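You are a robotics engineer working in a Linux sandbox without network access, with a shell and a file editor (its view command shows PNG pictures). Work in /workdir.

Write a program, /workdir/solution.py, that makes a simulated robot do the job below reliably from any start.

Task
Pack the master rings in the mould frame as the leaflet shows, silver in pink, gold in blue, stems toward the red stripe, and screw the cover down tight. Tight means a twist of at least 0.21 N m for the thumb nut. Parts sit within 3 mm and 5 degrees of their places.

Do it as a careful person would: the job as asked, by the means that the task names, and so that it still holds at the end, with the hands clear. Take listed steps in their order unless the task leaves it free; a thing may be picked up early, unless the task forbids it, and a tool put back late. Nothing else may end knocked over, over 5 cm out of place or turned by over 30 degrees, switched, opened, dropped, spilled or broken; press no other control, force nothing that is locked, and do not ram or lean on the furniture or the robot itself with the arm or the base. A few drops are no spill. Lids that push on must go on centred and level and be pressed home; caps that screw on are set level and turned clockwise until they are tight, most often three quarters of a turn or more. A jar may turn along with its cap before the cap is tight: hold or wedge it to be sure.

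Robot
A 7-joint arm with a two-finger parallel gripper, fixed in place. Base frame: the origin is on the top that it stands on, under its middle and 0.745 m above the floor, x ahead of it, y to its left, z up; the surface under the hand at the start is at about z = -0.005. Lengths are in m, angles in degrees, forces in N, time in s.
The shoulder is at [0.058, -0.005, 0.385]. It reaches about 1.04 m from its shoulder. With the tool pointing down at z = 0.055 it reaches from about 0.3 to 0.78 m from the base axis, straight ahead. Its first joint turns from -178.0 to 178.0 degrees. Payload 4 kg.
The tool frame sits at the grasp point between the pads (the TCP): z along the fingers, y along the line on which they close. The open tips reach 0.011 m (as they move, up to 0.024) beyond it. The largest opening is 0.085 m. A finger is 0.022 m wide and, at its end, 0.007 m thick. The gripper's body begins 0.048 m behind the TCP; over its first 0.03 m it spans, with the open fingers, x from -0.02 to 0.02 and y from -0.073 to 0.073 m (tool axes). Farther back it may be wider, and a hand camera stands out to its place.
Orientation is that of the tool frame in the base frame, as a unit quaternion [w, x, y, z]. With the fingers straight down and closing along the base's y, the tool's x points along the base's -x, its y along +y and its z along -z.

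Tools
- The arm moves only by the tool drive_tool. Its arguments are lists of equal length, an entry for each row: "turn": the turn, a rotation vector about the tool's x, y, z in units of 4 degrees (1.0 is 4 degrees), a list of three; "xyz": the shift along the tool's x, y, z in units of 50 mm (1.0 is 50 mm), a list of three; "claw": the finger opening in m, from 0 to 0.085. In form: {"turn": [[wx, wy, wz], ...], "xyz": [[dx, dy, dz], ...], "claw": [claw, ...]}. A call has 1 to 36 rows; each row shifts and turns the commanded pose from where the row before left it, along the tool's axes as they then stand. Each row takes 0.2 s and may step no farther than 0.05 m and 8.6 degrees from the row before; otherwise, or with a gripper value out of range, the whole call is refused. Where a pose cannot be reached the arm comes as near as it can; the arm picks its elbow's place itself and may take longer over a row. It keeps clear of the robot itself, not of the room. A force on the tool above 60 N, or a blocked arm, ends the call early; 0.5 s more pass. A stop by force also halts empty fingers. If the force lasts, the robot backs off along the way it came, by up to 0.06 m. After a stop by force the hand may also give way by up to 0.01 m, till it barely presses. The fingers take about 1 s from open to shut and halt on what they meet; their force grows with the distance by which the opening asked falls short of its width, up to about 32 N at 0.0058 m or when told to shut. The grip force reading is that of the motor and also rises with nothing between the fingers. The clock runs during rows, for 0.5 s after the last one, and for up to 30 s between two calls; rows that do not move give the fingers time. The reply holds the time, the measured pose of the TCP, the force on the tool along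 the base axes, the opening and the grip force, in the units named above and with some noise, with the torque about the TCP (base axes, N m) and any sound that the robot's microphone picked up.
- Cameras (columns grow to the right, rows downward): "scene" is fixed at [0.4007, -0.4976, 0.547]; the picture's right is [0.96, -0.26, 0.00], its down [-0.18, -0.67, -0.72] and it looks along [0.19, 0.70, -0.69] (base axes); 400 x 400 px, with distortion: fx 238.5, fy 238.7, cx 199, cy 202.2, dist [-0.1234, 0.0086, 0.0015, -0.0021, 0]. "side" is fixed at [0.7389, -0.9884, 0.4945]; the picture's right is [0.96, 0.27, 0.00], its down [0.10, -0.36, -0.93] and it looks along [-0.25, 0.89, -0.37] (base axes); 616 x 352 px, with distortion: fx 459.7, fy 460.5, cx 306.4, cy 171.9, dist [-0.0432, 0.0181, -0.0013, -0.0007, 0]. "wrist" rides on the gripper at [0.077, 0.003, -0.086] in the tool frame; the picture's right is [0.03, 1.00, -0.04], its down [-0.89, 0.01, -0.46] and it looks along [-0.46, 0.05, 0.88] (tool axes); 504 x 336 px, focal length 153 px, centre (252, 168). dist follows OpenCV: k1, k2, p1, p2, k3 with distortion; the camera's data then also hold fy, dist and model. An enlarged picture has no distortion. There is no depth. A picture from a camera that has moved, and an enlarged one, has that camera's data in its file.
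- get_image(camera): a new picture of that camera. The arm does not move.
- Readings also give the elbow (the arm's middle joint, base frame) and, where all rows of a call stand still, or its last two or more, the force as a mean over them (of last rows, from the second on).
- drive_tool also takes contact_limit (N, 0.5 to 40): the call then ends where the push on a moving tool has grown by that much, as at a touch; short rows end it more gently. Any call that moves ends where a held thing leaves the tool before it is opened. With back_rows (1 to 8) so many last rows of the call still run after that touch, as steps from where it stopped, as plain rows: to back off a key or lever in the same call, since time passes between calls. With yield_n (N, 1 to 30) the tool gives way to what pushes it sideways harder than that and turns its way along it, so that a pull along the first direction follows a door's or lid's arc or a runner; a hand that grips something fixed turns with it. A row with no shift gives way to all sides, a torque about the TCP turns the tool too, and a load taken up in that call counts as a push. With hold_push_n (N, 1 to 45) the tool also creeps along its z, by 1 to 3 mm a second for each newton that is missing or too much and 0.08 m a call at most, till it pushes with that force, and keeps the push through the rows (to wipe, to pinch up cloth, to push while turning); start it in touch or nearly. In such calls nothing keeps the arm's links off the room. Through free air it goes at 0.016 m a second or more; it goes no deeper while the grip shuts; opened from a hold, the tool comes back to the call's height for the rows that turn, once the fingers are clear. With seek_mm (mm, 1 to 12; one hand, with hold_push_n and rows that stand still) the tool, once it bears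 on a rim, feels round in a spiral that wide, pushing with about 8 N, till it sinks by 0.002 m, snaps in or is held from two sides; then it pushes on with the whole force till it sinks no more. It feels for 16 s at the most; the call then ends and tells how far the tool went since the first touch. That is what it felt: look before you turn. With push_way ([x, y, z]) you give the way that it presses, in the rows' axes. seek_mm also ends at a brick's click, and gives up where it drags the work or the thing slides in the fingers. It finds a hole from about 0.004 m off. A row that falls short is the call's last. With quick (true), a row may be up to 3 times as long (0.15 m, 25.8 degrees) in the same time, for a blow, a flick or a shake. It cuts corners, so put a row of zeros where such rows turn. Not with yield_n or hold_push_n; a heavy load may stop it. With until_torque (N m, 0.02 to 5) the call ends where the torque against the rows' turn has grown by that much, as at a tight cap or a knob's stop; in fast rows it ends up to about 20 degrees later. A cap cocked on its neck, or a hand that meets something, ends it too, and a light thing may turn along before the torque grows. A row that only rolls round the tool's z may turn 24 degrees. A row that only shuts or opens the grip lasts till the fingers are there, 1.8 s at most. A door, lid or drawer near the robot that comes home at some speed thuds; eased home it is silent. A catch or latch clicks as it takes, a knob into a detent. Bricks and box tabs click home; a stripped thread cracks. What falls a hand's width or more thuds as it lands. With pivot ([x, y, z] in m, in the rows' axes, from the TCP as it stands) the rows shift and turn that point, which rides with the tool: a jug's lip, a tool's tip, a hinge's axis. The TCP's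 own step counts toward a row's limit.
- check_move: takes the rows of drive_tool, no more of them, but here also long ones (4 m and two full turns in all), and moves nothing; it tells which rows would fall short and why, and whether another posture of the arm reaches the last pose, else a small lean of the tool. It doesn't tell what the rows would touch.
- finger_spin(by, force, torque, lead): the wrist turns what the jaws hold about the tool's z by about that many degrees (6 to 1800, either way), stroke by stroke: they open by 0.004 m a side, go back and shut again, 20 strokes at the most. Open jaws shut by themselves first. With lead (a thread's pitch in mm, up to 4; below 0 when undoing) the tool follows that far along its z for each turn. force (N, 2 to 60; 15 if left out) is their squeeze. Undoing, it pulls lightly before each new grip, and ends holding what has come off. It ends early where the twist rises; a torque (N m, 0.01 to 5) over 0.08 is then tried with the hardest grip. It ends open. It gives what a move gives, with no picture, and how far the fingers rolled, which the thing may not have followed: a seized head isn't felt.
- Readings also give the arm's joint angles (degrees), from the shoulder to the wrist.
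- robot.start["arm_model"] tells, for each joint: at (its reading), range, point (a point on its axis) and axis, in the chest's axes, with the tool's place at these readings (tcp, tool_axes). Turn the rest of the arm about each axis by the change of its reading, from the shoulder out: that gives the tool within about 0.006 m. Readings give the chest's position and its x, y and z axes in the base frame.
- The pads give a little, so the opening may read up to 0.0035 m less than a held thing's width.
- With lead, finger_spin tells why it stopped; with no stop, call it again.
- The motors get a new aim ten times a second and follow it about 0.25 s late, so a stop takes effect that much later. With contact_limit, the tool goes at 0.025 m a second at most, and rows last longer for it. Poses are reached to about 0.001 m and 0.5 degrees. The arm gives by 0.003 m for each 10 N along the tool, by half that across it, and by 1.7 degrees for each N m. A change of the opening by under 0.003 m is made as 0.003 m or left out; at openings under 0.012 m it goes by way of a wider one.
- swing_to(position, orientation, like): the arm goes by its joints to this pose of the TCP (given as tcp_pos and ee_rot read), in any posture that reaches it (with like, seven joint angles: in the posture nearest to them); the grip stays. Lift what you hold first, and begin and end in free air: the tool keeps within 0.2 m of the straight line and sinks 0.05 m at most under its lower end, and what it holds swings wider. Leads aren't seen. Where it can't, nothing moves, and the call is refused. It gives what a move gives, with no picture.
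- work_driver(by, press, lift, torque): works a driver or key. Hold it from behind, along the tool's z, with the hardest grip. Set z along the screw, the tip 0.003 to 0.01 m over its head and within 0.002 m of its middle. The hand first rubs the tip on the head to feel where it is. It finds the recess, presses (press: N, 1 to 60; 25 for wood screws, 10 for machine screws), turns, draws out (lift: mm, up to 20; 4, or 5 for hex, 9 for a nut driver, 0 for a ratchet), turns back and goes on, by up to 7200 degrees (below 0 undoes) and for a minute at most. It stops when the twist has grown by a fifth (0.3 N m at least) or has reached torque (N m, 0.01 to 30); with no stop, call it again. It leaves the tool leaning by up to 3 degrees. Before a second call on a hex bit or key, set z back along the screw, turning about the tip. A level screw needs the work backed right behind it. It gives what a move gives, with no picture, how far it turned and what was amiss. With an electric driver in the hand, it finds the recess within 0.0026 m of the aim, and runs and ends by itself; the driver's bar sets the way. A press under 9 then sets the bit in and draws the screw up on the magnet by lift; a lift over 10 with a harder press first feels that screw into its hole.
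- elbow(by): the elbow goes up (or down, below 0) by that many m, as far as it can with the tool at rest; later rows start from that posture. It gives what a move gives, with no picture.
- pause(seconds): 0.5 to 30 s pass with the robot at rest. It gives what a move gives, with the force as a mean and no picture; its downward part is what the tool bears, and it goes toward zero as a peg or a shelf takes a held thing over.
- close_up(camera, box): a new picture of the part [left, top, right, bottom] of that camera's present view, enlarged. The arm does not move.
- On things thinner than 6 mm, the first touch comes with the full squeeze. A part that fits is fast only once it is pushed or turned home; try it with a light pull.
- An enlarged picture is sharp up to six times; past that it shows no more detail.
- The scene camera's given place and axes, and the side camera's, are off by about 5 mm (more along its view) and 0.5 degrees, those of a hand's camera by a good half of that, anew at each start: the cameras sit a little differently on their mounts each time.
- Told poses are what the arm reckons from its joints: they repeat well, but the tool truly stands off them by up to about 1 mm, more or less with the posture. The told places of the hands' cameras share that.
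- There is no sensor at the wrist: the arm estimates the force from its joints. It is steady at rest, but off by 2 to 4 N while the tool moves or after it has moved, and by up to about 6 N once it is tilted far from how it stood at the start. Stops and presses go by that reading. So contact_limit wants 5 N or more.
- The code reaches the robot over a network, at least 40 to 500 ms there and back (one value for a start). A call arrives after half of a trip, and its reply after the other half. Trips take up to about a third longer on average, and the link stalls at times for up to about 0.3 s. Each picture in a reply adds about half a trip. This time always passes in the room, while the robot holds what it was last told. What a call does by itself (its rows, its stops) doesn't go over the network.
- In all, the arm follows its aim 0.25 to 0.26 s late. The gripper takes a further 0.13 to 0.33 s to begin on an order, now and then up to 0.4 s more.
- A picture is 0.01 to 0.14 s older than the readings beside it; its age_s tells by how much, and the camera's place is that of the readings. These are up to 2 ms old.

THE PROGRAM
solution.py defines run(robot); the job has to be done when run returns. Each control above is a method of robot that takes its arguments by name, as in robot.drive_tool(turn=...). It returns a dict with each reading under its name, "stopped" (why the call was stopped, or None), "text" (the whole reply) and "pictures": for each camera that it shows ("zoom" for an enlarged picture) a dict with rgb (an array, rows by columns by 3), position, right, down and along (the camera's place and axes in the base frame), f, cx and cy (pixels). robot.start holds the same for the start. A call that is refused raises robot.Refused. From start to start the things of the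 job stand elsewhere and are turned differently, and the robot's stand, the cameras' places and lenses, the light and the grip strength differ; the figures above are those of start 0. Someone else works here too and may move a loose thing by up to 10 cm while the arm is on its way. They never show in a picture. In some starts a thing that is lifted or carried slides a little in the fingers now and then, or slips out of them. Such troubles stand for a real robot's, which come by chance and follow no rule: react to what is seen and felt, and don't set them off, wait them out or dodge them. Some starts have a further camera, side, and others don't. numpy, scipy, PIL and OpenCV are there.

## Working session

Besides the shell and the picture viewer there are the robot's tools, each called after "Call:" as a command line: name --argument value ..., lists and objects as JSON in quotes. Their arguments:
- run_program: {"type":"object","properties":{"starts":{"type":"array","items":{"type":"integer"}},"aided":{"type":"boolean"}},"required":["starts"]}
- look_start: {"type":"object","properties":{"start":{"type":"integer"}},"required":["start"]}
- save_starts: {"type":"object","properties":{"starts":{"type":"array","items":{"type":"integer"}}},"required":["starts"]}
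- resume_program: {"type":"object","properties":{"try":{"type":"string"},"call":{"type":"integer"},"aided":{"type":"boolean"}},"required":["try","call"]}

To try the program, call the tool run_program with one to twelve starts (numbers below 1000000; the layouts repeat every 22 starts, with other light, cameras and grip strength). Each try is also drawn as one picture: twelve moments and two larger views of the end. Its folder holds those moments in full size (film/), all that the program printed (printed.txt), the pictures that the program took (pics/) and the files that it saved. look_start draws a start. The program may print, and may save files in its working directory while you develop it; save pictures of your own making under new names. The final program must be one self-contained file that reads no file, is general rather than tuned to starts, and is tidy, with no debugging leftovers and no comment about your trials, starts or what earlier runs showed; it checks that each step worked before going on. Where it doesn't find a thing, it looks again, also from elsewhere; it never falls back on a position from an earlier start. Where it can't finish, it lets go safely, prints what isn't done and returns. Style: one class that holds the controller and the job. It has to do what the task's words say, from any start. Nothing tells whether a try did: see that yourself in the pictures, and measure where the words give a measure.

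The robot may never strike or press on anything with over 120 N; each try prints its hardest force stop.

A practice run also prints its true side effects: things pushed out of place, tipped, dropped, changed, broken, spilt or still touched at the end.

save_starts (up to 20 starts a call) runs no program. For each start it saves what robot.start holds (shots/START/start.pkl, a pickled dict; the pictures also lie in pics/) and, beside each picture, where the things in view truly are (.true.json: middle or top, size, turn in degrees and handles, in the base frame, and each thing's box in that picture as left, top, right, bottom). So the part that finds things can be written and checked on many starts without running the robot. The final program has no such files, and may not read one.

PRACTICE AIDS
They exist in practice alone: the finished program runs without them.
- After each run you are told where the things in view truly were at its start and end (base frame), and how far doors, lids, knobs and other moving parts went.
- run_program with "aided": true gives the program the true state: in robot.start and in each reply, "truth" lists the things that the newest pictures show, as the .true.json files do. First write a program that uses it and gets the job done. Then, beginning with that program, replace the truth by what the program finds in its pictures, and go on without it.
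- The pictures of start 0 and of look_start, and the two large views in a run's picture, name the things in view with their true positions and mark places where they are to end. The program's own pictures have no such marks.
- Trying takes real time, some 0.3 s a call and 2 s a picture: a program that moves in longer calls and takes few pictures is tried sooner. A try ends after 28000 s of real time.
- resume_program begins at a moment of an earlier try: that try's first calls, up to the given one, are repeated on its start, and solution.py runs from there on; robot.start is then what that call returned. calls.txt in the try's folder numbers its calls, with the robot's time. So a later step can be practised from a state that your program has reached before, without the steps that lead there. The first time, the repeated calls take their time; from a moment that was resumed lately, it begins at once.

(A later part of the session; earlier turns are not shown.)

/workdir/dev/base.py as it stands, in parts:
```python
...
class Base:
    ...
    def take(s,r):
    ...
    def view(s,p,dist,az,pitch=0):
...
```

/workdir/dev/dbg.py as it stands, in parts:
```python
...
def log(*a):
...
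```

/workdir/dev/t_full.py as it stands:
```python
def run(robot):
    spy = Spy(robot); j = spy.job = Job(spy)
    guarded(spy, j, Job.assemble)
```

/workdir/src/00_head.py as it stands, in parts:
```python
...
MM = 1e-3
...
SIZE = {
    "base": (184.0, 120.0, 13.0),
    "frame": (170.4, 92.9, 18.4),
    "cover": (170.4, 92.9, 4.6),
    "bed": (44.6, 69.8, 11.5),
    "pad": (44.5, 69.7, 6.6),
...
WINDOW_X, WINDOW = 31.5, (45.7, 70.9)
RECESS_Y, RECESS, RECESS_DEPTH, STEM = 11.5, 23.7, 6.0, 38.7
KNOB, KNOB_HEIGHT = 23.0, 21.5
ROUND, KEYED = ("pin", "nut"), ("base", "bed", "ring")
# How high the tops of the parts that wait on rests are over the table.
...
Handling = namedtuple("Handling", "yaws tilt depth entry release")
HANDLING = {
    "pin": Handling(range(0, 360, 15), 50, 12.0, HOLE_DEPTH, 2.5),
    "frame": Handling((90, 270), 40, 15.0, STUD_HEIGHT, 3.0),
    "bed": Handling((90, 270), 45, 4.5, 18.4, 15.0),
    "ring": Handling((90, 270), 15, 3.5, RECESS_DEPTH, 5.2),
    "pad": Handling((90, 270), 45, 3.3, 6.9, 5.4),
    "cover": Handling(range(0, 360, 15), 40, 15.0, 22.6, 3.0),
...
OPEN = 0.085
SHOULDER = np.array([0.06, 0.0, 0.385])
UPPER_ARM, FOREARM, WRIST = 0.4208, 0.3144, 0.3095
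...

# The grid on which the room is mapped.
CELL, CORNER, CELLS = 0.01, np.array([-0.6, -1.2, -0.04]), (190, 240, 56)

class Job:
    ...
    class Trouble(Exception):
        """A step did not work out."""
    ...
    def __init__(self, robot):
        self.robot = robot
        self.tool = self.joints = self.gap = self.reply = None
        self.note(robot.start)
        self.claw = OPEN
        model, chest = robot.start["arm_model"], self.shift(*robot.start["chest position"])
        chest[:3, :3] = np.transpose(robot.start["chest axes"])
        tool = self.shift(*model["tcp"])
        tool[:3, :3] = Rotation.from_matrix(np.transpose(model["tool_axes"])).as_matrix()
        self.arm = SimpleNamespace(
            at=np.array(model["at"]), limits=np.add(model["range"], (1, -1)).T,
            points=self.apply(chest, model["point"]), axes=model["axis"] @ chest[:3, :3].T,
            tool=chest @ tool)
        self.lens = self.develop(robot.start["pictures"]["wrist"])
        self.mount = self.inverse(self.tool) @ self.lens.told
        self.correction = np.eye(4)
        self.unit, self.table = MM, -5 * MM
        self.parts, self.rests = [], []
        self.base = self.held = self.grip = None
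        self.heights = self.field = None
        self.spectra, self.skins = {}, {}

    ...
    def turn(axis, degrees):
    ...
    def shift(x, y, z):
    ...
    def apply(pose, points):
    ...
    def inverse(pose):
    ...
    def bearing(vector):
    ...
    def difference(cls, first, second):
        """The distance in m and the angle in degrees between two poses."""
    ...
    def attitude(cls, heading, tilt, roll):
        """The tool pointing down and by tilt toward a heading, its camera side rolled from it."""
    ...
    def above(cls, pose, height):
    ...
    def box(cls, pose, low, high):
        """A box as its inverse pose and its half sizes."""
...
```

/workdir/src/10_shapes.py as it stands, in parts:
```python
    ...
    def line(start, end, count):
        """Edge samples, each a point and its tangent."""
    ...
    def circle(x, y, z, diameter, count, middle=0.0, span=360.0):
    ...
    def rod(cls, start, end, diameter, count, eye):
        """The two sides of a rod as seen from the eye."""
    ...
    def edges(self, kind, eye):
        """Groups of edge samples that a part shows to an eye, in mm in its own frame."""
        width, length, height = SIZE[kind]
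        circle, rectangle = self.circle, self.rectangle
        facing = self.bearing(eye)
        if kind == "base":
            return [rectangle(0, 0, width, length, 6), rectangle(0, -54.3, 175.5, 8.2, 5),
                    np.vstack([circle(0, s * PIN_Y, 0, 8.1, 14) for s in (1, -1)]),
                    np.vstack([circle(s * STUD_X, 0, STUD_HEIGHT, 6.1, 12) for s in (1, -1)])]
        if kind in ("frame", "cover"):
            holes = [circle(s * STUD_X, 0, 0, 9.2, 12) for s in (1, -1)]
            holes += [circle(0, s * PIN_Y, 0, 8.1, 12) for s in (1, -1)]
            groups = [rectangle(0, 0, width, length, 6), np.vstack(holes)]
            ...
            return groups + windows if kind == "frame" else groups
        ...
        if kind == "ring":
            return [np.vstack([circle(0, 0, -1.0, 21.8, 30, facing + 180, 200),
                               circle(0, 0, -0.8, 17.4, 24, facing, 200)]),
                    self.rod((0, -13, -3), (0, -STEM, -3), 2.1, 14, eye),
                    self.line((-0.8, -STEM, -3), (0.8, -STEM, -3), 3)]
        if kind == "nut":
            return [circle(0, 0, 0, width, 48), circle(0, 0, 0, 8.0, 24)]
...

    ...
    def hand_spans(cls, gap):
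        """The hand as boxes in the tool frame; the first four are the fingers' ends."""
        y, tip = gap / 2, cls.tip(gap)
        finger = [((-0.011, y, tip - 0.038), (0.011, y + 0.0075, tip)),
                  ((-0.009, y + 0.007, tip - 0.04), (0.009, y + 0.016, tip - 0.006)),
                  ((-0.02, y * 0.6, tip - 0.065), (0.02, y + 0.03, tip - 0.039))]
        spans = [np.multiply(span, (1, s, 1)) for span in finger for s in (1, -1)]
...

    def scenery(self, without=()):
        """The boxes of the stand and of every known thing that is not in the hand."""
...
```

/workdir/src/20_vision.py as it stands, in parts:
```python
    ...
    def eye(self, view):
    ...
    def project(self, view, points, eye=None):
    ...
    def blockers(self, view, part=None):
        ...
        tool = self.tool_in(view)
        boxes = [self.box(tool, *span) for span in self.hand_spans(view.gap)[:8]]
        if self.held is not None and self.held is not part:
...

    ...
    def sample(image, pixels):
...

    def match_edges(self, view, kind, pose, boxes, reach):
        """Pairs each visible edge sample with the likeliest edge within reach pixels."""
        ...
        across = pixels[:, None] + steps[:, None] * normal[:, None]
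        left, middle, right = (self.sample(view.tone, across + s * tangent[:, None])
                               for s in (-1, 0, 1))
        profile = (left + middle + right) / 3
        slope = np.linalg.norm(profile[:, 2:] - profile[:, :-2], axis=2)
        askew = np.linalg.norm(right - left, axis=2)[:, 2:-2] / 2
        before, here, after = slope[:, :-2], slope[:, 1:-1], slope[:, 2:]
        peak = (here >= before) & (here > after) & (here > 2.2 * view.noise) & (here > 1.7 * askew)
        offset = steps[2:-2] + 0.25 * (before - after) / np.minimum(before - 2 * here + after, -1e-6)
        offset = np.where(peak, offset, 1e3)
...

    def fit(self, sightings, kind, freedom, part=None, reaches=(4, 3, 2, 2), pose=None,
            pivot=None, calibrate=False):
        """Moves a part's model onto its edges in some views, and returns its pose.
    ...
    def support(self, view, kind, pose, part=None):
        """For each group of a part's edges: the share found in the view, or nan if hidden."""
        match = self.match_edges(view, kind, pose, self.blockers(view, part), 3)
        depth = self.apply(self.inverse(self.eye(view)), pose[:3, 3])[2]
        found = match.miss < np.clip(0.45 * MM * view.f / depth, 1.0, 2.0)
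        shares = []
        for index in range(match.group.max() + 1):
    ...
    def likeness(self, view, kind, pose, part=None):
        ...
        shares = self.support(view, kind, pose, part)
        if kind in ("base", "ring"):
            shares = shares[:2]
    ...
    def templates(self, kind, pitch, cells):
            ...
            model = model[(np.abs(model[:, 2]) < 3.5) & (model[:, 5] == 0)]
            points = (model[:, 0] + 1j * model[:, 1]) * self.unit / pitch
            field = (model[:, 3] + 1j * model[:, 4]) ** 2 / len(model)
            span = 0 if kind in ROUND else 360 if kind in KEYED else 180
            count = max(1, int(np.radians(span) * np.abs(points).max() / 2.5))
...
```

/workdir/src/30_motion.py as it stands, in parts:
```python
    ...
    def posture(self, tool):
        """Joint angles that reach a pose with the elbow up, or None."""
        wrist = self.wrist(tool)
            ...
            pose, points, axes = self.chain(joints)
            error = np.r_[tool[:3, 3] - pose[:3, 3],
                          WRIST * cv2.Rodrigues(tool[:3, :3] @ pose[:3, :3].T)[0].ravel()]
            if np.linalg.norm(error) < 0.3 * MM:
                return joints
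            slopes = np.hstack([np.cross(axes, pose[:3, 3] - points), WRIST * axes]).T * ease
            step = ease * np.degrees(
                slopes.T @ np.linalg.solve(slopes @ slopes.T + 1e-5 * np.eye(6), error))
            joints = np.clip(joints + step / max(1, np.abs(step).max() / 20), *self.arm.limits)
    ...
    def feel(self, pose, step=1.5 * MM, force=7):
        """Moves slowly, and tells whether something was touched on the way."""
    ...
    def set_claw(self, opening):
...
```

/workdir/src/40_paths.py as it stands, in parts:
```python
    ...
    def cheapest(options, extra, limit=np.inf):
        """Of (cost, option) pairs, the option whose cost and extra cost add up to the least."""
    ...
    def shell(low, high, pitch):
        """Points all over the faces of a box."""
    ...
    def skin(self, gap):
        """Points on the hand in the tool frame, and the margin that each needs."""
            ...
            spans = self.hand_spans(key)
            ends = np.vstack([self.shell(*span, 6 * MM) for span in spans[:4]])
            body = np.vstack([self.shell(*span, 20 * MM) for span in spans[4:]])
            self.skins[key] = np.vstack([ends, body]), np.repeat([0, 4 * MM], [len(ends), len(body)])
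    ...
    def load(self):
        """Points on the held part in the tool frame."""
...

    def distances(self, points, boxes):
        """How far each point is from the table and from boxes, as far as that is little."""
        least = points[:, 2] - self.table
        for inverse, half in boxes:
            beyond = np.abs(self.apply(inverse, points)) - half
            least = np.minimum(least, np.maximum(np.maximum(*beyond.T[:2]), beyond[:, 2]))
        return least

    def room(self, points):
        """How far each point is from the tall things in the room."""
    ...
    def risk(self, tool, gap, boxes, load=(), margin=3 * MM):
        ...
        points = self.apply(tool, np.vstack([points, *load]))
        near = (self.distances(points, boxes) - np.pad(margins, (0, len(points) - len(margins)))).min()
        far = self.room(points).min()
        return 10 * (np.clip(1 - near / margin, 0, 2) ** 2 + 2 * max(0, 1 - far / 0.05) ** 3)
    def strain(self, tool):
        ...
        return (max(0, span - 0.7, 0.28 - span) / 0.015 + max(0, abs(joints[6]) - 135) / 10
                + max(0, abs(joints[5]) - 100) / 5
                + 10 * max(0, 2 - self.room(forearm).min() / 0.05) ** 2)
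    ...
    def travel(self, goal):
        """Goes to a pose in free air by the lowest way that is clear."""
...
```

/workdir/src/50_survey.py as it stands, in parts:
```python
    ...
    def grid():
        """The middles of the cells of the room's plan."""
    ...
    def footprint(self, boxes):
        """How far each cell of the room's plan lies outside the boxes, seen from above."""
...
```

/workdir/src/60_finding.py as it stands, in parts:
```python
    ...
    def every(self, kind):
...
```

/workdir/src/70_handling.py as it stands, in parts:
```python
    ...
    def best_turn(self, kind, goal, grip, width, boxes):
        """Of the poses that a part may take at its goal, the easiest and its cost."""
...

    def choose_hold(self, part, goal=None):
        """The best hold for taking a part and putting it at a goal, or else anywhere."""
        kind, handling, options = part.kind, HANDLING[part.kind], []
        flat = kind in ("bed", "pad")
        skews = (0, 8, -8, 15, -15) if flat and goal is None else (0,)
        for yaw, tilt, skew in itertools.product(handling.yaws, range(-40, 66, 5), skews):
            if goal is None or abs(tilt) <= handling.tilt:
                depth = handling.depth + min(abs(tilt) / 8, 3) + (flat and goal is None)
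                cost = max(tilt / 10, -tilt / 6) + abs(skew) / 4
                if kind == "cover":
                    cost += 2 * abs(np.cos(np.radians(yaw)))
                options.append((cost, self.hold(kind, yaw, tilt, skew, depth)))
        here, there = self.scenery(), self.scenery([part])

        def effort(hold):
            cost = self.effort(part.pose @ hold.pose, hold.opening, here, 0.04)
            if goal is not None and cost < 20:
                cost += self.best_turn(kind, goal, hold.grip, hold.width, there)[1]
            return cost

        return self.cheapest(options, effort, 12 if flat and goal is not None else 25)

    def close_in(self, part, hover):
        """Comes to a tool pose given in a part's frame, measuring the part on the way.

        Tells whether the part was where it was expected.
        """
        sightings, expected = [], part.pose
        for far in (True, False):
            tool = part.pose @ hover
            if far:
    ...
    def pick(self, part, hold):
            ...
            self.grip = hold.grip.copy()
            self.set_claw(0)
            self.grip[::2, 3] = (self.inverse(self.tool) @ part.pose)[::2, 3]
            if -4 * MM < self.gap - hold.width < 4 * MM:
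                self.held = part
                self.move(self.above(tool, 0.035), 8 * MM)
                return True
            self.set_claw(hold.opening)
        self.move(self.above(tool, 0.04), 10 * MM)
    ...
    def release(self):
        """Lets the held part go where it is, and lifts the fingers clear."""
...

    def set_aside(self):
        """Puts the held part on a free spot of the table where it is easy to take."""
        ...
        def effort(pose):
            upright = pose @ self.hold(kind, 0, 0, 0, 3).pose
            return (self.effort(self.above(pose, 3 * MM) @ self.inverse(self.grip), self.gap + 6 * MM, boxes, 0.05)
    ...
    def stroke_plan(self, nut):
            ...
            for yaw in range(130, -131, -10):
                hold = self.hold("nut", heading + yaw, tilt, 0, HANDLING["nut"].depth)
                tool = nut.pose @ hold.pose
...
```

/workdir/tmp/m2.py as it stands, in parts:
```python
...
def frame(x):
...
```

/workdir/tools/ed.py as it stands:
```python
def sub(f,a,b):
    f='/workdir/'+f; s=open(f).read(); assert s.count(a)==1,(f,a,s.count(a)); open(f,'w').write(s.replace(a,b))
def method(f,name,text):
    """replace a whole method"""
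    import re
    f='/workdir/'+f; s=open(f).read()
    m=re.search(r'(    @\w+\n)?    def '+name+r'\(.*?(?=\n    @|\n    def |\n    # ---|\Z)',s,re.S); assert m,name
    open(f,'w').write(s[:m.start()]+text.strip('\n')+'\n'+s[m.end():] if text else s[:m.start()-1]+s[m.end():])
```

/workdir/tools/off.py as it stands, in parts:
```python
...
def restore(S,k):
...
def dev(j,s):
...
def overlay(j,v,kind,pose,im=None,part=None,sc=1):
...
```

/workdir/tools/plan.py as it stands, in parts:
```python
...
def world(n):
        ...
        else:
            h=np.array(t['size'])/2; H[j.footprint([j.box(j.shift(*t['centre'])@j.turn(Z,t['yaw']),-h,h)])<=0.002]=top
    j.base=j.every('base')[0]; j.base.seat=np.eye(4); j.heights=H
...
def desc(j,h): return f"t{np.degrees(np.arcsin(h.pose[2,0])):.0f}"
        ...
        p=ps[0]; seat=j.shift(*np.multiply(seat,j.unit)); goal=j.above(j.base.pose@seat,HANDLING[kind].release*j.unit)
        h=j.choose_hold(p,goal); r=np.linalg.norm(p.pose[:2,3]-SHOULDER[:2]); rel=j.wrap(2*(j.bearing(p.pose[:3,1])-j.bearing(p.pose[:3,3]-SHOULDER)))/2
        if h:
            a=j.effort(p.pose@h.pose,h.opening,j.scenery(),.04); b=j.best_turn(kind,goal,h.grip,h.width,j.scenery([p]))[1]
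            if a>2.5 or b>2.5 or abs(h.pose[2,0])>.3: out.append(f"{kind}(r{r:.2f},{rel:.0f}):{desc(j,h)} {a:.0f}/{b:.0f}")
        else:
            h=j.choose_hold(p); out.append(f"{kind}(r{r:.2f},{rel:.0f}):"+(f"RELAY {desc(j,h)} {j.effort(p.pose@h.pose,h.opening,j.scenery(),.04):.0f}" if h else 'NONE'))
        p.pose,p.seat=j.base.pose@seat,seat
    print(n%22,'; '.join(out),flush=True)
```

View /workdir/tmp/a.png

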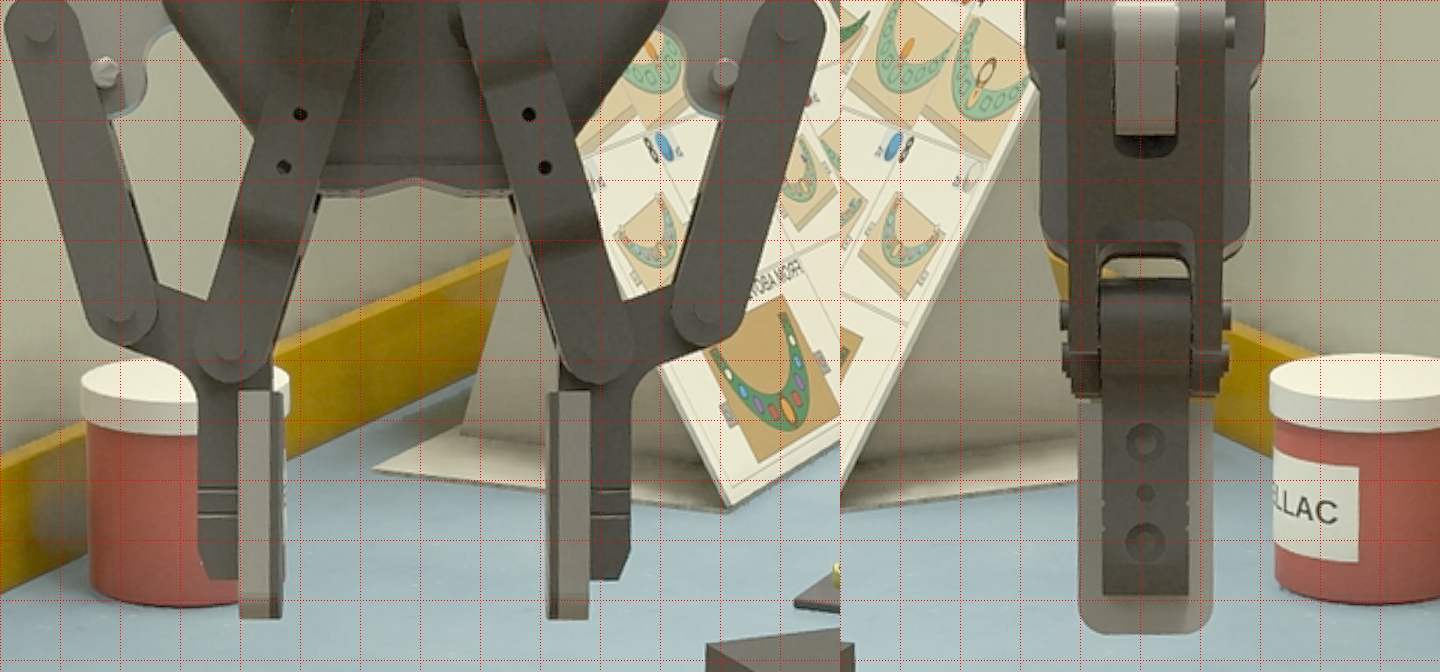

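```bash
cd /workdir && python3 - <<'EOF'
import sys,pickle; sys.path.insert(0,'tools')
from ed import *
sub('src/10_shapes.py',"the first four are","the first six are")
sub('src/10_shapes.py',"""                  ((-0.009, y + 0.007, tip - 0.04), (0.009, y + 0.016, tip - 0.006)),
""","""                  ((-0.007, y + 0.007, tip - 0.04), (0.007, y + 0.014, tip - 0.0065)),
                  ((-0.007, y + 0.014, tip - 0.04), (0.007, y + 0.021, tip - 0.018)),
""")
sub('src/20_vision.py',"hand_spans(view.gap)[:8]","hand_spans(view.gap)[:10]")
sub('src/40_paths.py',"spans[:4]","spans[:6]"); sub('src/40_paths.py',"spans[4:]","spans[6:]")
sub('src/30_motion.py','''            error = np.r_[tool[:3, 3] - pose[:3, 3],
                          WRIST * cv2.Rodrigues(tool[:3, :3] @ pose[:3, :3].T)[0].ravel()]
            if np.linalg.norm(error) < 0.3 * MM:
                return joints
            slopes = np.hstack([np.cross(axes, pose[:3, 3] - points), WRIST * axes]).T * ease
''','''            way, limit = min(ELBOW_FENCE, key=lambda fence: fence[1] - points[3] @ fence[0])
            error = np.r_[tool[:3, 3] - pose[:3, 3],
                          WRIST * cv2.Rodrigues(tool[:3, :3] @ pose[:3, :3].T)[0].ravel(),
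                          max(0, limit - points[3] @ way)]
            if np.linalg.norm(error[:6]) < 0.3 * MM and error[6] < 5 * MM:
                return joints
            elbow = np.cross(axes, points[3] - points) @ way * (np.arange(7) < 3) * (error[6] > 0)
            slopes = np.column_stack([np.cross(axes, pose[:3, 3] - points), WRIST * axes, elbow]).T * ease
''')
sub('src/30_motion.py',"with the elbow up, or None","with the elbow up and off the mast, or None")
sub('src/00_head.py',"\n# The grid on which","ELBOW_FENCE = (((1, 0, 0), 0.11), ((1, -0.6, 0), 0.04))\n\n# The grid on which")
sub('src/40_paths.py',"+ max(0, abs(joints[5]) - 100) / 5","+ max(0, abs(joints[5]) - 100, -joints[1]) / 5")
method('src/70_handling.py','hold','''
    def hold(self, kind, yaw, tilt, depth, offset=0.0, skew=0.0):
        """A way to hold a part: the tool's pose on it, and the width between the fingers.

        offset moves the fingers along the part; by skew the part turns as they close.
        """
        width = self.unit * {"frame": 2 * WINDOW_X - WINDOW[0],
                             "cover": KNOB}.get(kind, SIZE[kind][int(yaw % 180 == 0)])
        pose, tip = self.attitude(yaw, tilt, 0), self.tip(width)
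        face = self.apply(pose, self.shell((-0.011, 0, tip - 0.038), (0.011, 0, tip), MM))
        top = face[:, 2].min() + depth * MM
        pose[:3, 3] = *-face[face[:, 2] < top, :2].mean(axis=0), -top
        pose = self.shift(0, offset * self.unit, KNOB_HEIGHT * self.unit * (kind == "cover")) @ pose
        spare = (8 if kind == "ring" else 12) * MM + 0.03 * np.sin(np.radians(abs(skew)))
        return SimpleNamespace(pose=self.turn(Z, skew) @ pose, grip=self.inverse(pose), width=width,
                               opening=min(OPEN, width + spare), depth=depth * MM)
''')
method('src/70_handling.py','choose_hold','''
    def choose_hold(self, part, goal=None):
        """The best hold for taking a part and putting it at a goal, or else anywhere."""
        kind, handling, options = part.kind, HANDLING[part.kind], []
        styles = [(0, yaw, 0, 0) for yaw in handling.yaws]
        if kind in RUBBER:
            skews = (0, 8, -8, 15, -15) if goal is None else (0,)
            styles = [(abs(offset) / 20, yaw, offset, skew) for yaw, offset, skew
                      in itertools.product(handling.yaws, (0, 8, -8, 15, -15), skews)]
            if goal is None:
                styles += [(5, yaw, 0, skew) for yaw in (0, 180) for skew in skews]
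        for (cost, yaw, offset, skew), tilt in itertools.product(styles, range(-40, 66, 5)):
            if goal is None or abs(tilt) <= handling.tilt:
                depth = handling.depth + min(abs(tilt) / 20, 1.5)
                if kind in RUBBER and goal is None:
                    depth = 9.0
                cost += max(tilt / 10, -tilt / 6) + abs(skew) / 4
                options.append((cost, (kind, yaw, tilt, depth, offset, skew)))
        here, there = self.scenery(), self.scenery([part])

        def effort(style):
            hold = self.hold(*style)
            cost = self.effort(part.pose @ hold.pose, hold.opening, here, 0.04)
            if goal is not None and cost < 20:
                cost += self.best_turn(kind, goal, hold.grip, hold.width, there)[1]
            return cost

        style = self.cheapest(options, effort, 12 if kind in RUBBER and goal is not None else 30)
        return style and self.hold(*style)
''')
sub('src/00_head.py','ROUND, KEYED = ("pin", "nut"), ("base", "bed", "ring")','ROUND, KEYED, RUBBER = ("pin", "nut"), ("base", "bed", "ring"), ("bed", "pad")')
sub('src/00_head.py','"bed": Handling((90, 270), 45,','"bed": Handling((90, 270), 25,')
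sub('src/00_head.py','"pad": Handling((90, 270), 45,','"pad": Handling((90, 270), 10,')
sub('src/70_handling.py','self.hold(kind, 0, 0, 0, 3)','self.hold(kind, 90, 0, 3)')
sub('src/70_handling.py','heading + yaw, tilt, 0, HANDLING','heading + yaw, tilt, HANDLING')
sub('src/70_handling.py','''            self.set_claw(0)
            self.grip[::2''','''            self.set_claw(hold.width - 2.5 * MM if part.kind in RUBBER else 0)
            self.grip[::2''')
sub('tools/plan.py',"""h=np.array(t['size'])/2; H[j.footprint([j.box(j.shift(*t['centre'])@j.turn(Z,t['yaw']),-h,h)])<=0.002]=top""",
"""h=np.array(t['size'])/2; B=j.box(j.shift(*t['centre'])@j.turn(Z,t['yaw']),-h,h); m=j.footprint([B])<=0.002; H[m]=top
            if t['name']=='leaflet': H[m]=np.minimum(top,(j.apply(B[0],np.c_[G[m],H[m]])[:,1]+h[1])*2.2)""")
EOF
cat > tools/planall.sh <<'EOF'
cd /workdir; (python3 tools/plan.py 22 23 24 25 26 27 28 29 30 31 > tmp/p1.txt 2>&1 & python3 tools/plan.py 32 33 34 35 36 37 38 39 40 41 > tmp/p2.txt 2>&1; wait); cat tmp/p1.txt tmp/p2.txt
EOF
sed -i 's/if a>2.5 or b>2.5 or/if a>4 or b>6 or/' tools/plan.py; export OMP_NUM_THREADS=1; time bash tools/planall.sh
cat > tmp/b.py <<'EOF'
import sys; sys.path.insert(0,'tools')
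from off import *
import re
ims=[];lab=[]
for d in ('015_start23','015_start29'):
    S=pickle.load(open(f'runs/{d}/shots.pkl','rb')); J,_=restore(S,len(S)-1)
    for m in re.finditer(r'shot (\d+) .*\nDBG sight ring \S+ \S+ (.*)',open(f'runs/{d}/log.txt').read()):
        v=dev(J,S[int(m[1])]); p=min(J.every('ring'),key=lambda p:np.linalg.norm(J.project(v,p.pose[:3,3])-v.size/2))
        u=J.project(v,J.apply(p.pose,(0,-.012,0)))
        if np.linalg.norm(u-v.size/2)>100: continue
        q=J.fit([(v,p.pose)],'ring',(3,3,1,0,0,3),p,(6,4,3,2))
        im=overlay(J,v,'ring',q,None,p,2); ims.append(cv2.getRectSubPix(im,(300,300),tuple(u*2))); lab.append(f"{m[1]} {J.support(v,'ring',q,p).round(1)} {J.bearing(q[:3,0]):.1f} {'NONE' in m[2]}")
grid(ims[:15],5,'tmp/a.png',1,lab)
EOF
python3 tmp/b.py
```

```text
Traceback (most recent call last):
  File "/workdir/tools/plan.py", line 32, in <module>
    h=j.choose_hold(p,goal); r=np.linalg.norm(p.pose[:2,3]-SHOULDER[:2]); rel=j.wrap(2*(j.bearing(p.pose[:3,1])-j.bearing(p.pose[:3,3]-SHOULDER)))/2
  File "sol", line 1234, in choose_hold
  File "sol", line 696, in cheapest
  File "sol", line 1229, in effort
  File "sol", line 1191, in effort
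  File "sol", line 748, in strain
  File "sol", line 610, in posture
ValueError: operands could not be broadcast together with shapes (7,7) (6,6) 
Traceback (most recent call last):
  File "/workdir/tools/plan.py", line 32, in <module>
    h=j.choose_hold(p,goal); r=np.linalg.norm(p.pose[:2,3]-SHOULDER[:2]); rel=j.wrap(2*(j.bearing(p.pose[:3,1])-j.bearing(p.pose[:3,3]-SHOULDER)))/2
  File "sol", line 1234, in choose_hold
  File "sol", line 696, in cheapest
  File "sol", line 1229, in effort
  File "sol", line 1191, in effort
  File "sol", line 748, in strain
  File "sol", line 610, in posture
ValueError: operands could not be broadcast together with shapes (7,7) (6,6) 
real	0m0.751s
user	0m1.021s
sys	0m0.428s
```

View /workdir/tmp/a.png

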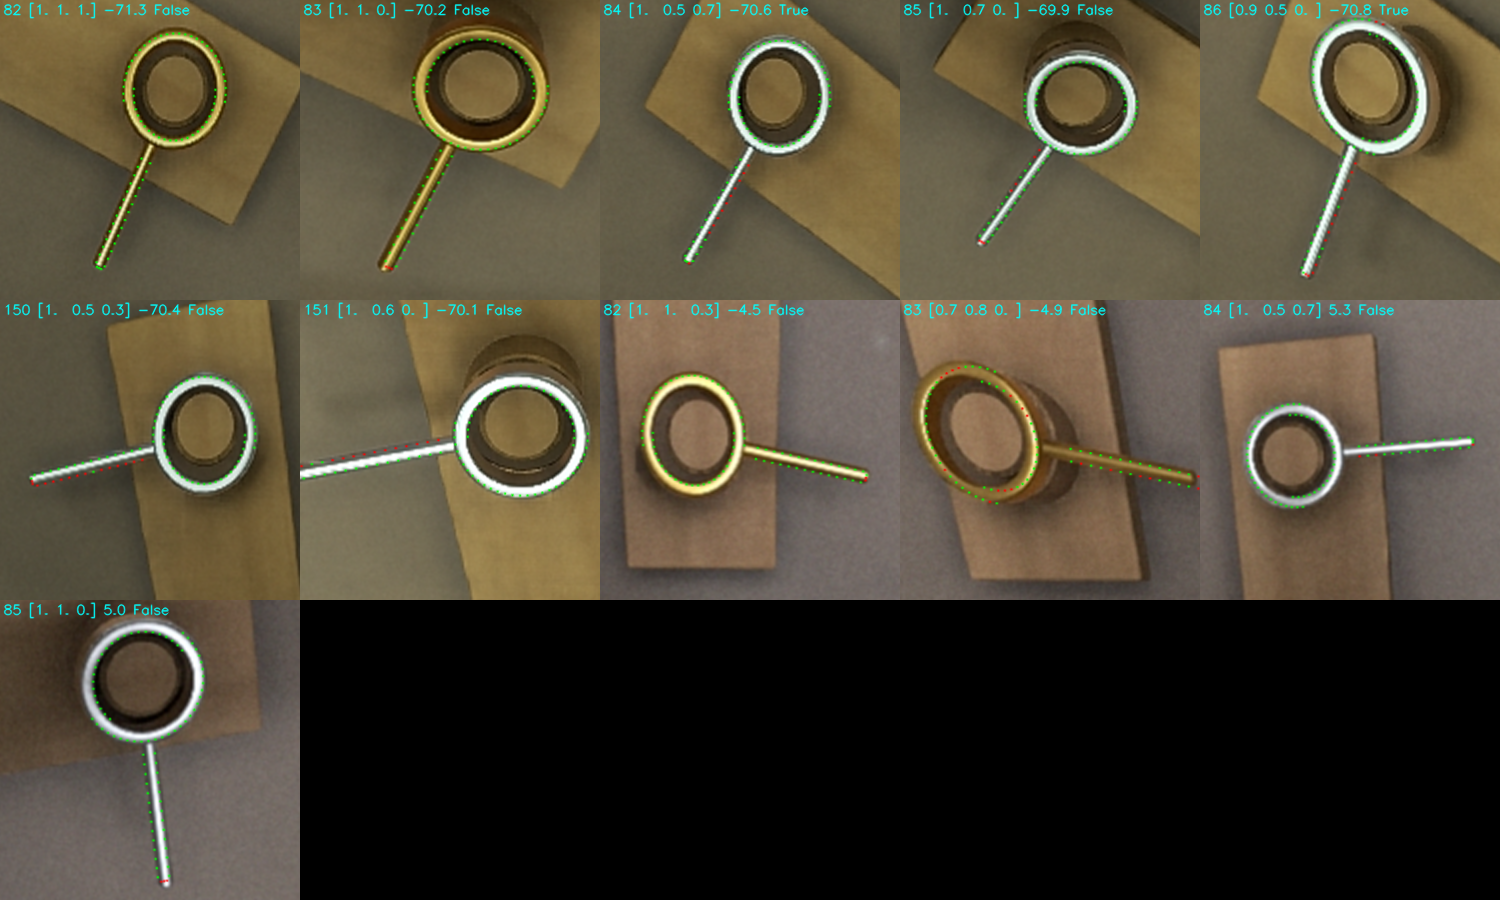

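```bash
cd /workdir && python3 - <<'EOF'
import sys,pickle; sys.path.insert(0,'tools')
from ed import *
sub('src/30_motion.py',"1e-5 * np.eye(6)","1e-5 * np.eye(7)")
sub('src/10_shapes.py','''            return [np.vstack([circle(0, 0, -1.0, 21.8, 30, facing + 180, 200),
                               circle(0, 0, -0.8, 17.4, 24, facing, 200)]),
                    self.rod((0, -13, -3), (0, -STEM, -3), 2.1, 14, eye),
                    self.line((-0.8, -STEM, -3), (0.8, -STEM, -3), 3)]
''','''            return [circle(0, 0, -0.6, 19.7, 40, 90, 330),
                    self.line((0, -13, -2.4), (0, 1 - STEM, -2.4), 24)]
''')
sub('src/10_shapes.py','''in mm in its own frame."""''','''in mm in its own frame.

        A ring is too thin and shiny for edges, and shows its middle lines.
        """''')
sub('src/20_vision.py','''        left, middle, right = (self.sample(view.tone, across + s * tangent[:, None])
                               for s in (-1, 0, 1))
        profile = (left + middle + right) / 3
        slope = np.linalg.norm(profile[:, 2:] - profile[:, :-2], axis=2)
''','''        left, middle, right = (self.sample(view.tone, across + s * tangent[:, None])
                               for s in (-1, 0, 1))
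        if kind == "ring":
            slope = self.ridges(view, across[:, 1:-1], normal, 1.8 * self.detail(view, pose))
        else:
            profile = (left + middle + right) / 3
            slope = np.linalg.norm(profile[:, 2:] - profile[:, :-2], axis=2)
''')
sub('src/20_vision.py','''    def match_edges(''','''    def detail(self, view, pose):
        """How many pixels a millimetre covers at a pose."""
        return MM * view.f / max(0.05, self.apply(self.inverse(self.eye(view)), pose[:3, 3])[2])

    def ridges(self, view, pixels, normal, width):
        """How much rows of pixels stand out from what lies to both sides of them."""
        width = max(width, 2.0)
        tone = cv2.GaussianBlur(view.tone, (0, 0), width / 4)
        first, second = (self.sample(tone, pixels) - self.sample(tone, pixels + s * normal[:, None])
                         for s in (width, -width))
        lighter = (first + second).max(axis=2) > 0
        return np.sqrt(np.maximum(0, (first * second).sum(axis=2))) * np.where(lighter, 0.7, 0.15)

    def match_edges(''')
sub('src/20_vision.py','''        depth = self.apply(self.inverse(self.eye(view)), pose[:3, 3])[2]
        found = match.miss < np.clip(0.45 * MM * view.f / depth, 1.0, 2.0)
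''','''        found = match.miss < np.clip(0.5 * self.detail(view, pose), 1.0, 2.5)
''')
sub('src/20_vision.py','if kind in ("base", "ring"):','if kind == "base":')
sub('src/20_vision.py','''            points = (model[:, 0] + 1j * model[:, 1]) * self.unit / pitch
            field = (model[:, 3] + 1j * model[:, 4]) ** 2 / len(model)
''','''            points, along = model[:, :2] @ (1, 1j), model[:, 3:5] @ (1, 1j)
            if kind == "ring":
                points, along = np.r_[points + 1.1j * along, points - 1.1j * along], np.tile(along, 2)
            points, field = points * self.unit / pitch, along ** 2 / len(along)
''')
EOF
python3 tmp/b.py; export OMP_NUM_THREADS=1; time bash tools/planall.sh; cat tmp/t1.py | head -30
```

```text
0 frame(r0.14,35):t-25 2/1; ring(r0.45,-13):t-5 5/5; pad(r0.83,-90):RELAY t25 0
1 cover(r0.18,22):t-20 0/0
2 ring(r0.50,11):t-5 6/3; pad(r0.85,54):RELAY t45 2; nut(r0.85,27):t45 10/0
3 cover(r0.16,5):t-20 1/0
4 frame(r0.23,-82):t15 4/0; pad(r0.92,39):RELAY t55 2
5 
6 
7 pad(r0.79,68):RELAY t35 2; nut(r0.79,-15):t20 0/0
8 frame(r0.18,-71):t-25 2/2; pad(r0.87,-90):RELAY t35 0
9 bed(r0.13,-11):RELAY t-25 0
10 ring(r0.74,62):t10 1/6; pad(r0.88,42):RELAY t50 2
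11 
12 bed(r0.44,29):t10 8/0; pad(r0.86,47):RELAY t45 1; cover(r0.19,51):t-20 0/0
13 pad(r0.79,35):RELAY t20 0
14 pad(r0.83,-85):RELAY t25 0
15 frame(r0.24,15):t-20 0/0; bed(r0.84,-77):NONE; pad(r0.80,-57):RELAY t35 2; nut(r0.26,41):t5 5/0
16 frame(r0.17,19):t-20 1/0; pad(r0.80,48):RELAY t30 0; nut(r0.84,30):t-30 1/0
17 pad(r0.88,82):RELAY t40 0; nut(r0.81,-68):t25 0/0
18 frame(r0.18,22):t-20 0/0
19 pad(r0.89,43):RELAY t50 2; nut(r0.84,-22):t30 0/0
import sys; sys.path.insert(0,'/workdir/tools')
from off import *
from multiprocessing import Pool
import os
cv2.setNumThreads(1)
def one(n):
    S=pickle.load(open(f'/workdir/data/survey{n}.pkl','rb'))[:48]; j=blank(S); T=truths(S)
    f=f'/workdir/data/H{n}.npy'
    if not os.path.exists(f):
        W=[dev(j,s) for s in S if s['tag']=='wide']; np.save(f,j.relief([(W[:10],0),(W[10:],36)]))
    j.heights=np.load(f); j.map_room(.08)
    V=[dev(j,s) for s in S if s['tag']=='zoom']; out=f'{n}'; t0=time.time()
    for kind in ('base','frame','cover','bed','pad','ring','nut','block'):
        if kind!='base': j.unit=T[0]['size'][0]/184; j.table=T[0]['foot_top_z'][0]
        tr=[txy(t) for t in T if t['name']==NAME[kind]]
        out+=f' | {kind} '+''.join(str(int(np.argmin(d))) if len(d) and min(d)<.02 else '-' for p in j.candidates(kind,V,j.level(kind)) for d in [[np.linalg.norm(p[:2,3]-t) for t in tr]])
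    return out+f' {time.time()-t0:.0f}s', mapim(np.where(j.field[...,0]==0,(j.field==0).sum(2)*.01-.04,-1),T)[:320]
with Pool(2) as p:
    R=p.map(one,[int(a) for a in sys.argv[1:]],1)
for o,_ in R: print(o)
grid([r[1] for r in R],3,'/workdir/tmp/a.png',.7)
real	0m32.054s
user	0m54.800s
sys	0m1.266s
```

View /workdir/tmp/a.png

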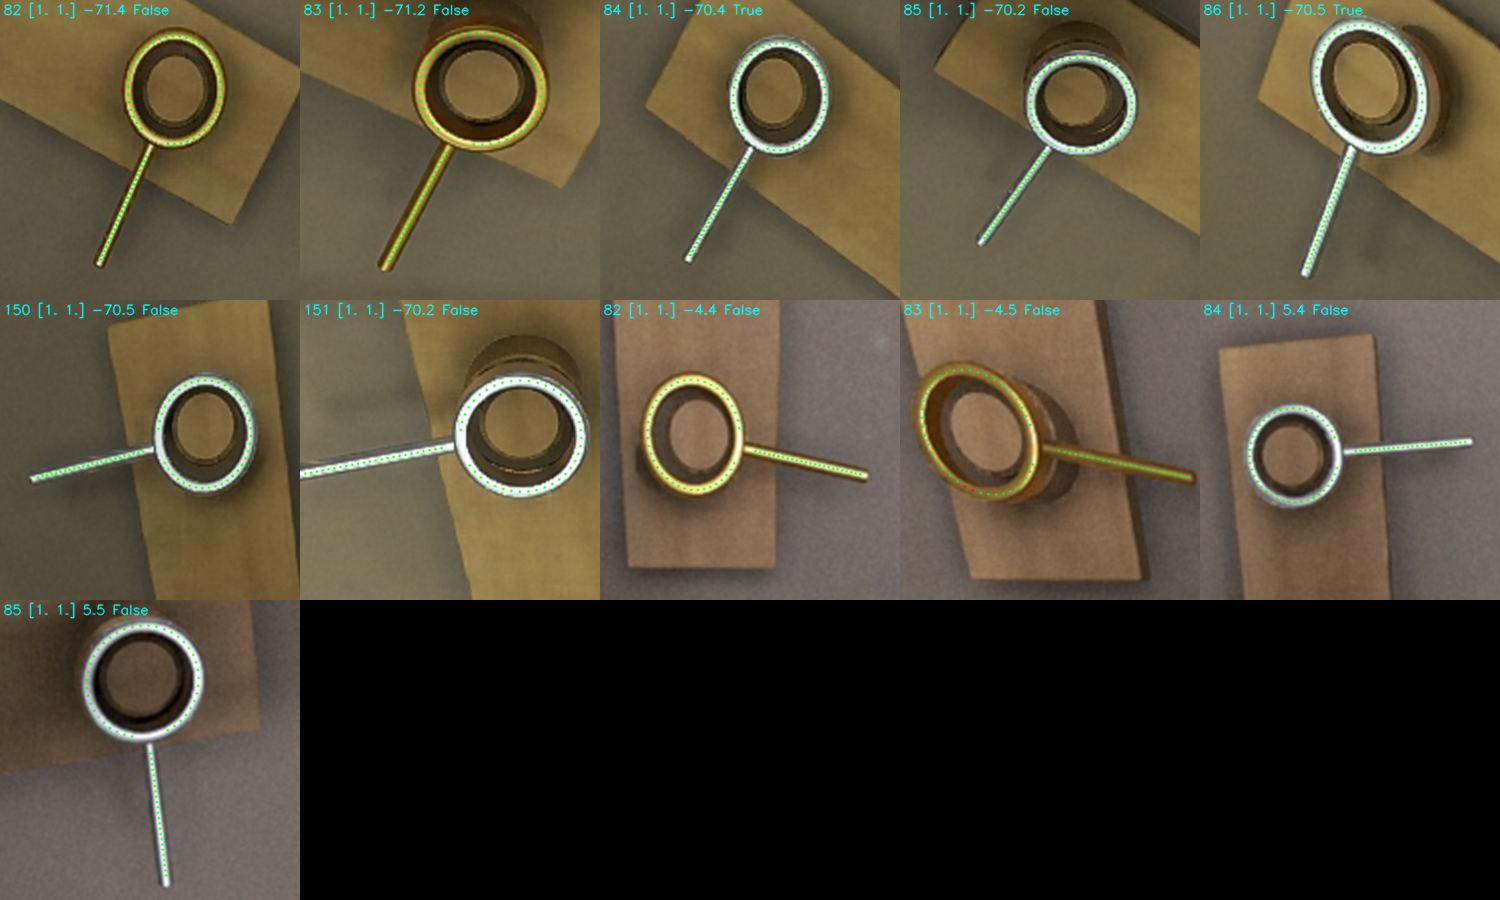

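```bash
cd /workdir && python3 - <<'EOF'
import sys,pickle; sys.path.insert(0,'tools')
from ed import *
method('src/70_handling.py','set_aside','''
    def clearing(self):
        """A pose for the held part where a larger one lay, and where it is easy to take."""
        kind, boxes, options = self.held.kind, self.scenery(), []
        upright, load = self.hold(kind, 90, 0, HANDLING[kind].depth), self.load()
        for spot, yaw in itertools.product(self.vacated, range(0, 360, 15)):
            pose = self.shift(*spot, self.table + SIZE[kind][2] * self.unit) @ self.turn(Z, yaw)
            points = self.apply(pose @ self.inverse(self.grip), load)
            space = min(self.distances(points, boxes).min(), self.room(points).min())
            options.append((self.difference(self.tool @ self.grip, pose)[1] / 180
                            + 30 * max(0, 1 - space / 0.025) ** 2, pose))

        def effort(pose):
            tool = self.above(pose, 3 * MM) @ self.inverse(self.grip)
            return self.effort(tool, self.gap + 6 * MM, boxes, 0.05) + min(
                self.effort(pose @ turn @ upright.pose, upright.opening, boxes, 0.05)
                for turn in (np.eye(4), self.turn(Z, 180)))

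        pose = self.cheapest(options, effort, 30)
        if pose is None:
            raise self.Trouble("there is no free spot on the table")
        return pose

    def set_aside(self):
        """Puts the held part down on the table."""
        part, pose = self.held, self.clearing()
        tool = pose @ self.inverse(self.grip)
        self.travel(self.above(tool, 0.04))
        lowest = self.apply(tool, self.skin(self.gap)[0])[:, 2].min()
        self.feel(self.above(tool, max(0.5 * MM, self.table + MM - lowest)), 3 * MM)
        self.release()
        part.pose = pose
''')
method('src/40_paths.py','distances','''
    def distances(self, points, boxes):
        """How far each point is from the nearest box, as far as that is little."""
        least = np.full(len(points), np.inf)
        for inverse, half in boxes:
            beyond = np.abs(self.apply(inverse, points)) - half
            least = np.minimum(least, np.maximum(np.maximum(*beyond.T[:2]), beyond[:, 2]))
        return least
''')
sub('src/40_paths.py',"""        near = (self.distances(points, boxes) - np.pad(margins, (0, len(points) - len(margins)))).min()
""","""        margins = np.pad(margins, (0, len(points) - len(margins)))
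        near = (np.minimum(self.distances(points, boxes), points[:, 2] - self.table) - margins).min()
""")
sub('src/00_head.py',"self.parts, self.rests = [], []","self.parts, self.rests, self.vacated = [], [], []")
sub('src/70_handling.py',"""                self.held = part
""","""                self.held = part
                for x in {"frame": (-50, -25, 0, 25, 50), "bed": (0,)}.get(part.kind, ()):
                    self.vacated.append(self.apply(part.pose, X * x * self.unit)[:2])
""")
sub('tools/plan.py',"""        p.pose,p.seat=""","""            if h:
                j.held,j.grip,j.tool,j.gap=p,h.grip,p.pose@h.pose,h.width
                try: p.pose=j.clearing(); j.held=None; h=j.choose_hold(p,goal); out.append(f"-> r{np.linalg.norm(p.pose[:2,3]-SHOULDER[:2]):.2f} {h and desc(j,h)}")
                except j.Trouble as e: out.append(str(e)); j.held=None
        for x in {"frame": (-50, -25, 0, 25, 50), "bed": (0,)}.get(p.kind, ()): j.vacated.append(j.apply(p.pose, X * x * j.unit)[:2])
        p.pose,p.seat=""")
EOF
export OMP_NUM_THREADS=1; bash tools/planall.sh | grep RELAY; sed -i "s/for kind in ('base','frame','cover','bed','pad','ring','nut','block')/for kind in ('ring',)/" tmp/t1.py; python3 tmp/t1.py 125 126 133 137 138; ./build.sh dev/t_full.py
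```

```text
0 frame(r0.14,35):t-25 2/1; ring(r0.45,-13):t-5 5/5; pad(r0.83,-90):RELAY t25 0; -> r0.28 t0
2 ring(r0.50,11):t-5 6/3; pad(r0.85,54):RELAY t45 2; -> r0.28 t0; nut(r0.85,27):t45 10/0
4 frame(r0.23,-82):t15 4/0; pad(r0.92,39):RELAY t55 2; -> r0.38 t0
7 pad(r0.79,68):RELAY t35 2; -> r0.45 t0; nut(r0.79,-15):t20 0/0
8 frame(r0.18,-71):t-25 2/2; pad(r0.87,-90):RELAY t35 0; -> r0.37 t0
9 bed(r0.13,-11):RELAY t-25 0; -> r0.31 t0
10 ring(r0.74,62):t10 1/6; pad(r0.88,42):RELAY t50 2; -> r0.68 t0
12 bed(r0.44,29):t10 8/0; pad(r0.86,47):RELAY t45 1; -> r0.63 t0; cover(r0.19,51):t-20 0/0
13 pad(r0.79,35):RELAY t20 0; -> r0.33 t0
14 pad(r0.83,-85):RELAY t25 0; -> r0.67 t0
15 frame(r0.24,15):t-20 0/0; bed(r0.84,-77):NONE; pad(r0.80,-57):RELAY t35 2; -> r0.64 t0; nut(r0.26,41):t5 5/0
16 frame(r0.17,19):t-20 1/0; pad(r0.80,48):RELAY t30 0; -> r0.46 t0; nut(r0.84,30):t-30 1/0
17 pad(r0.88,82):RELAY t40 0; -> r0.41 t0; nut(r0.81,-68):t25 0/0
19 pad(r0.89,43):RELAY t50 2; -> r0.38 t0; nut(r0.84,-22):t30 0/0
125 | ring 10- 13s
126 | ring 01---- 13s
133 | ring 01----- 12s
137 | ring 10--- 13s
138 | ring 01- 11s
```

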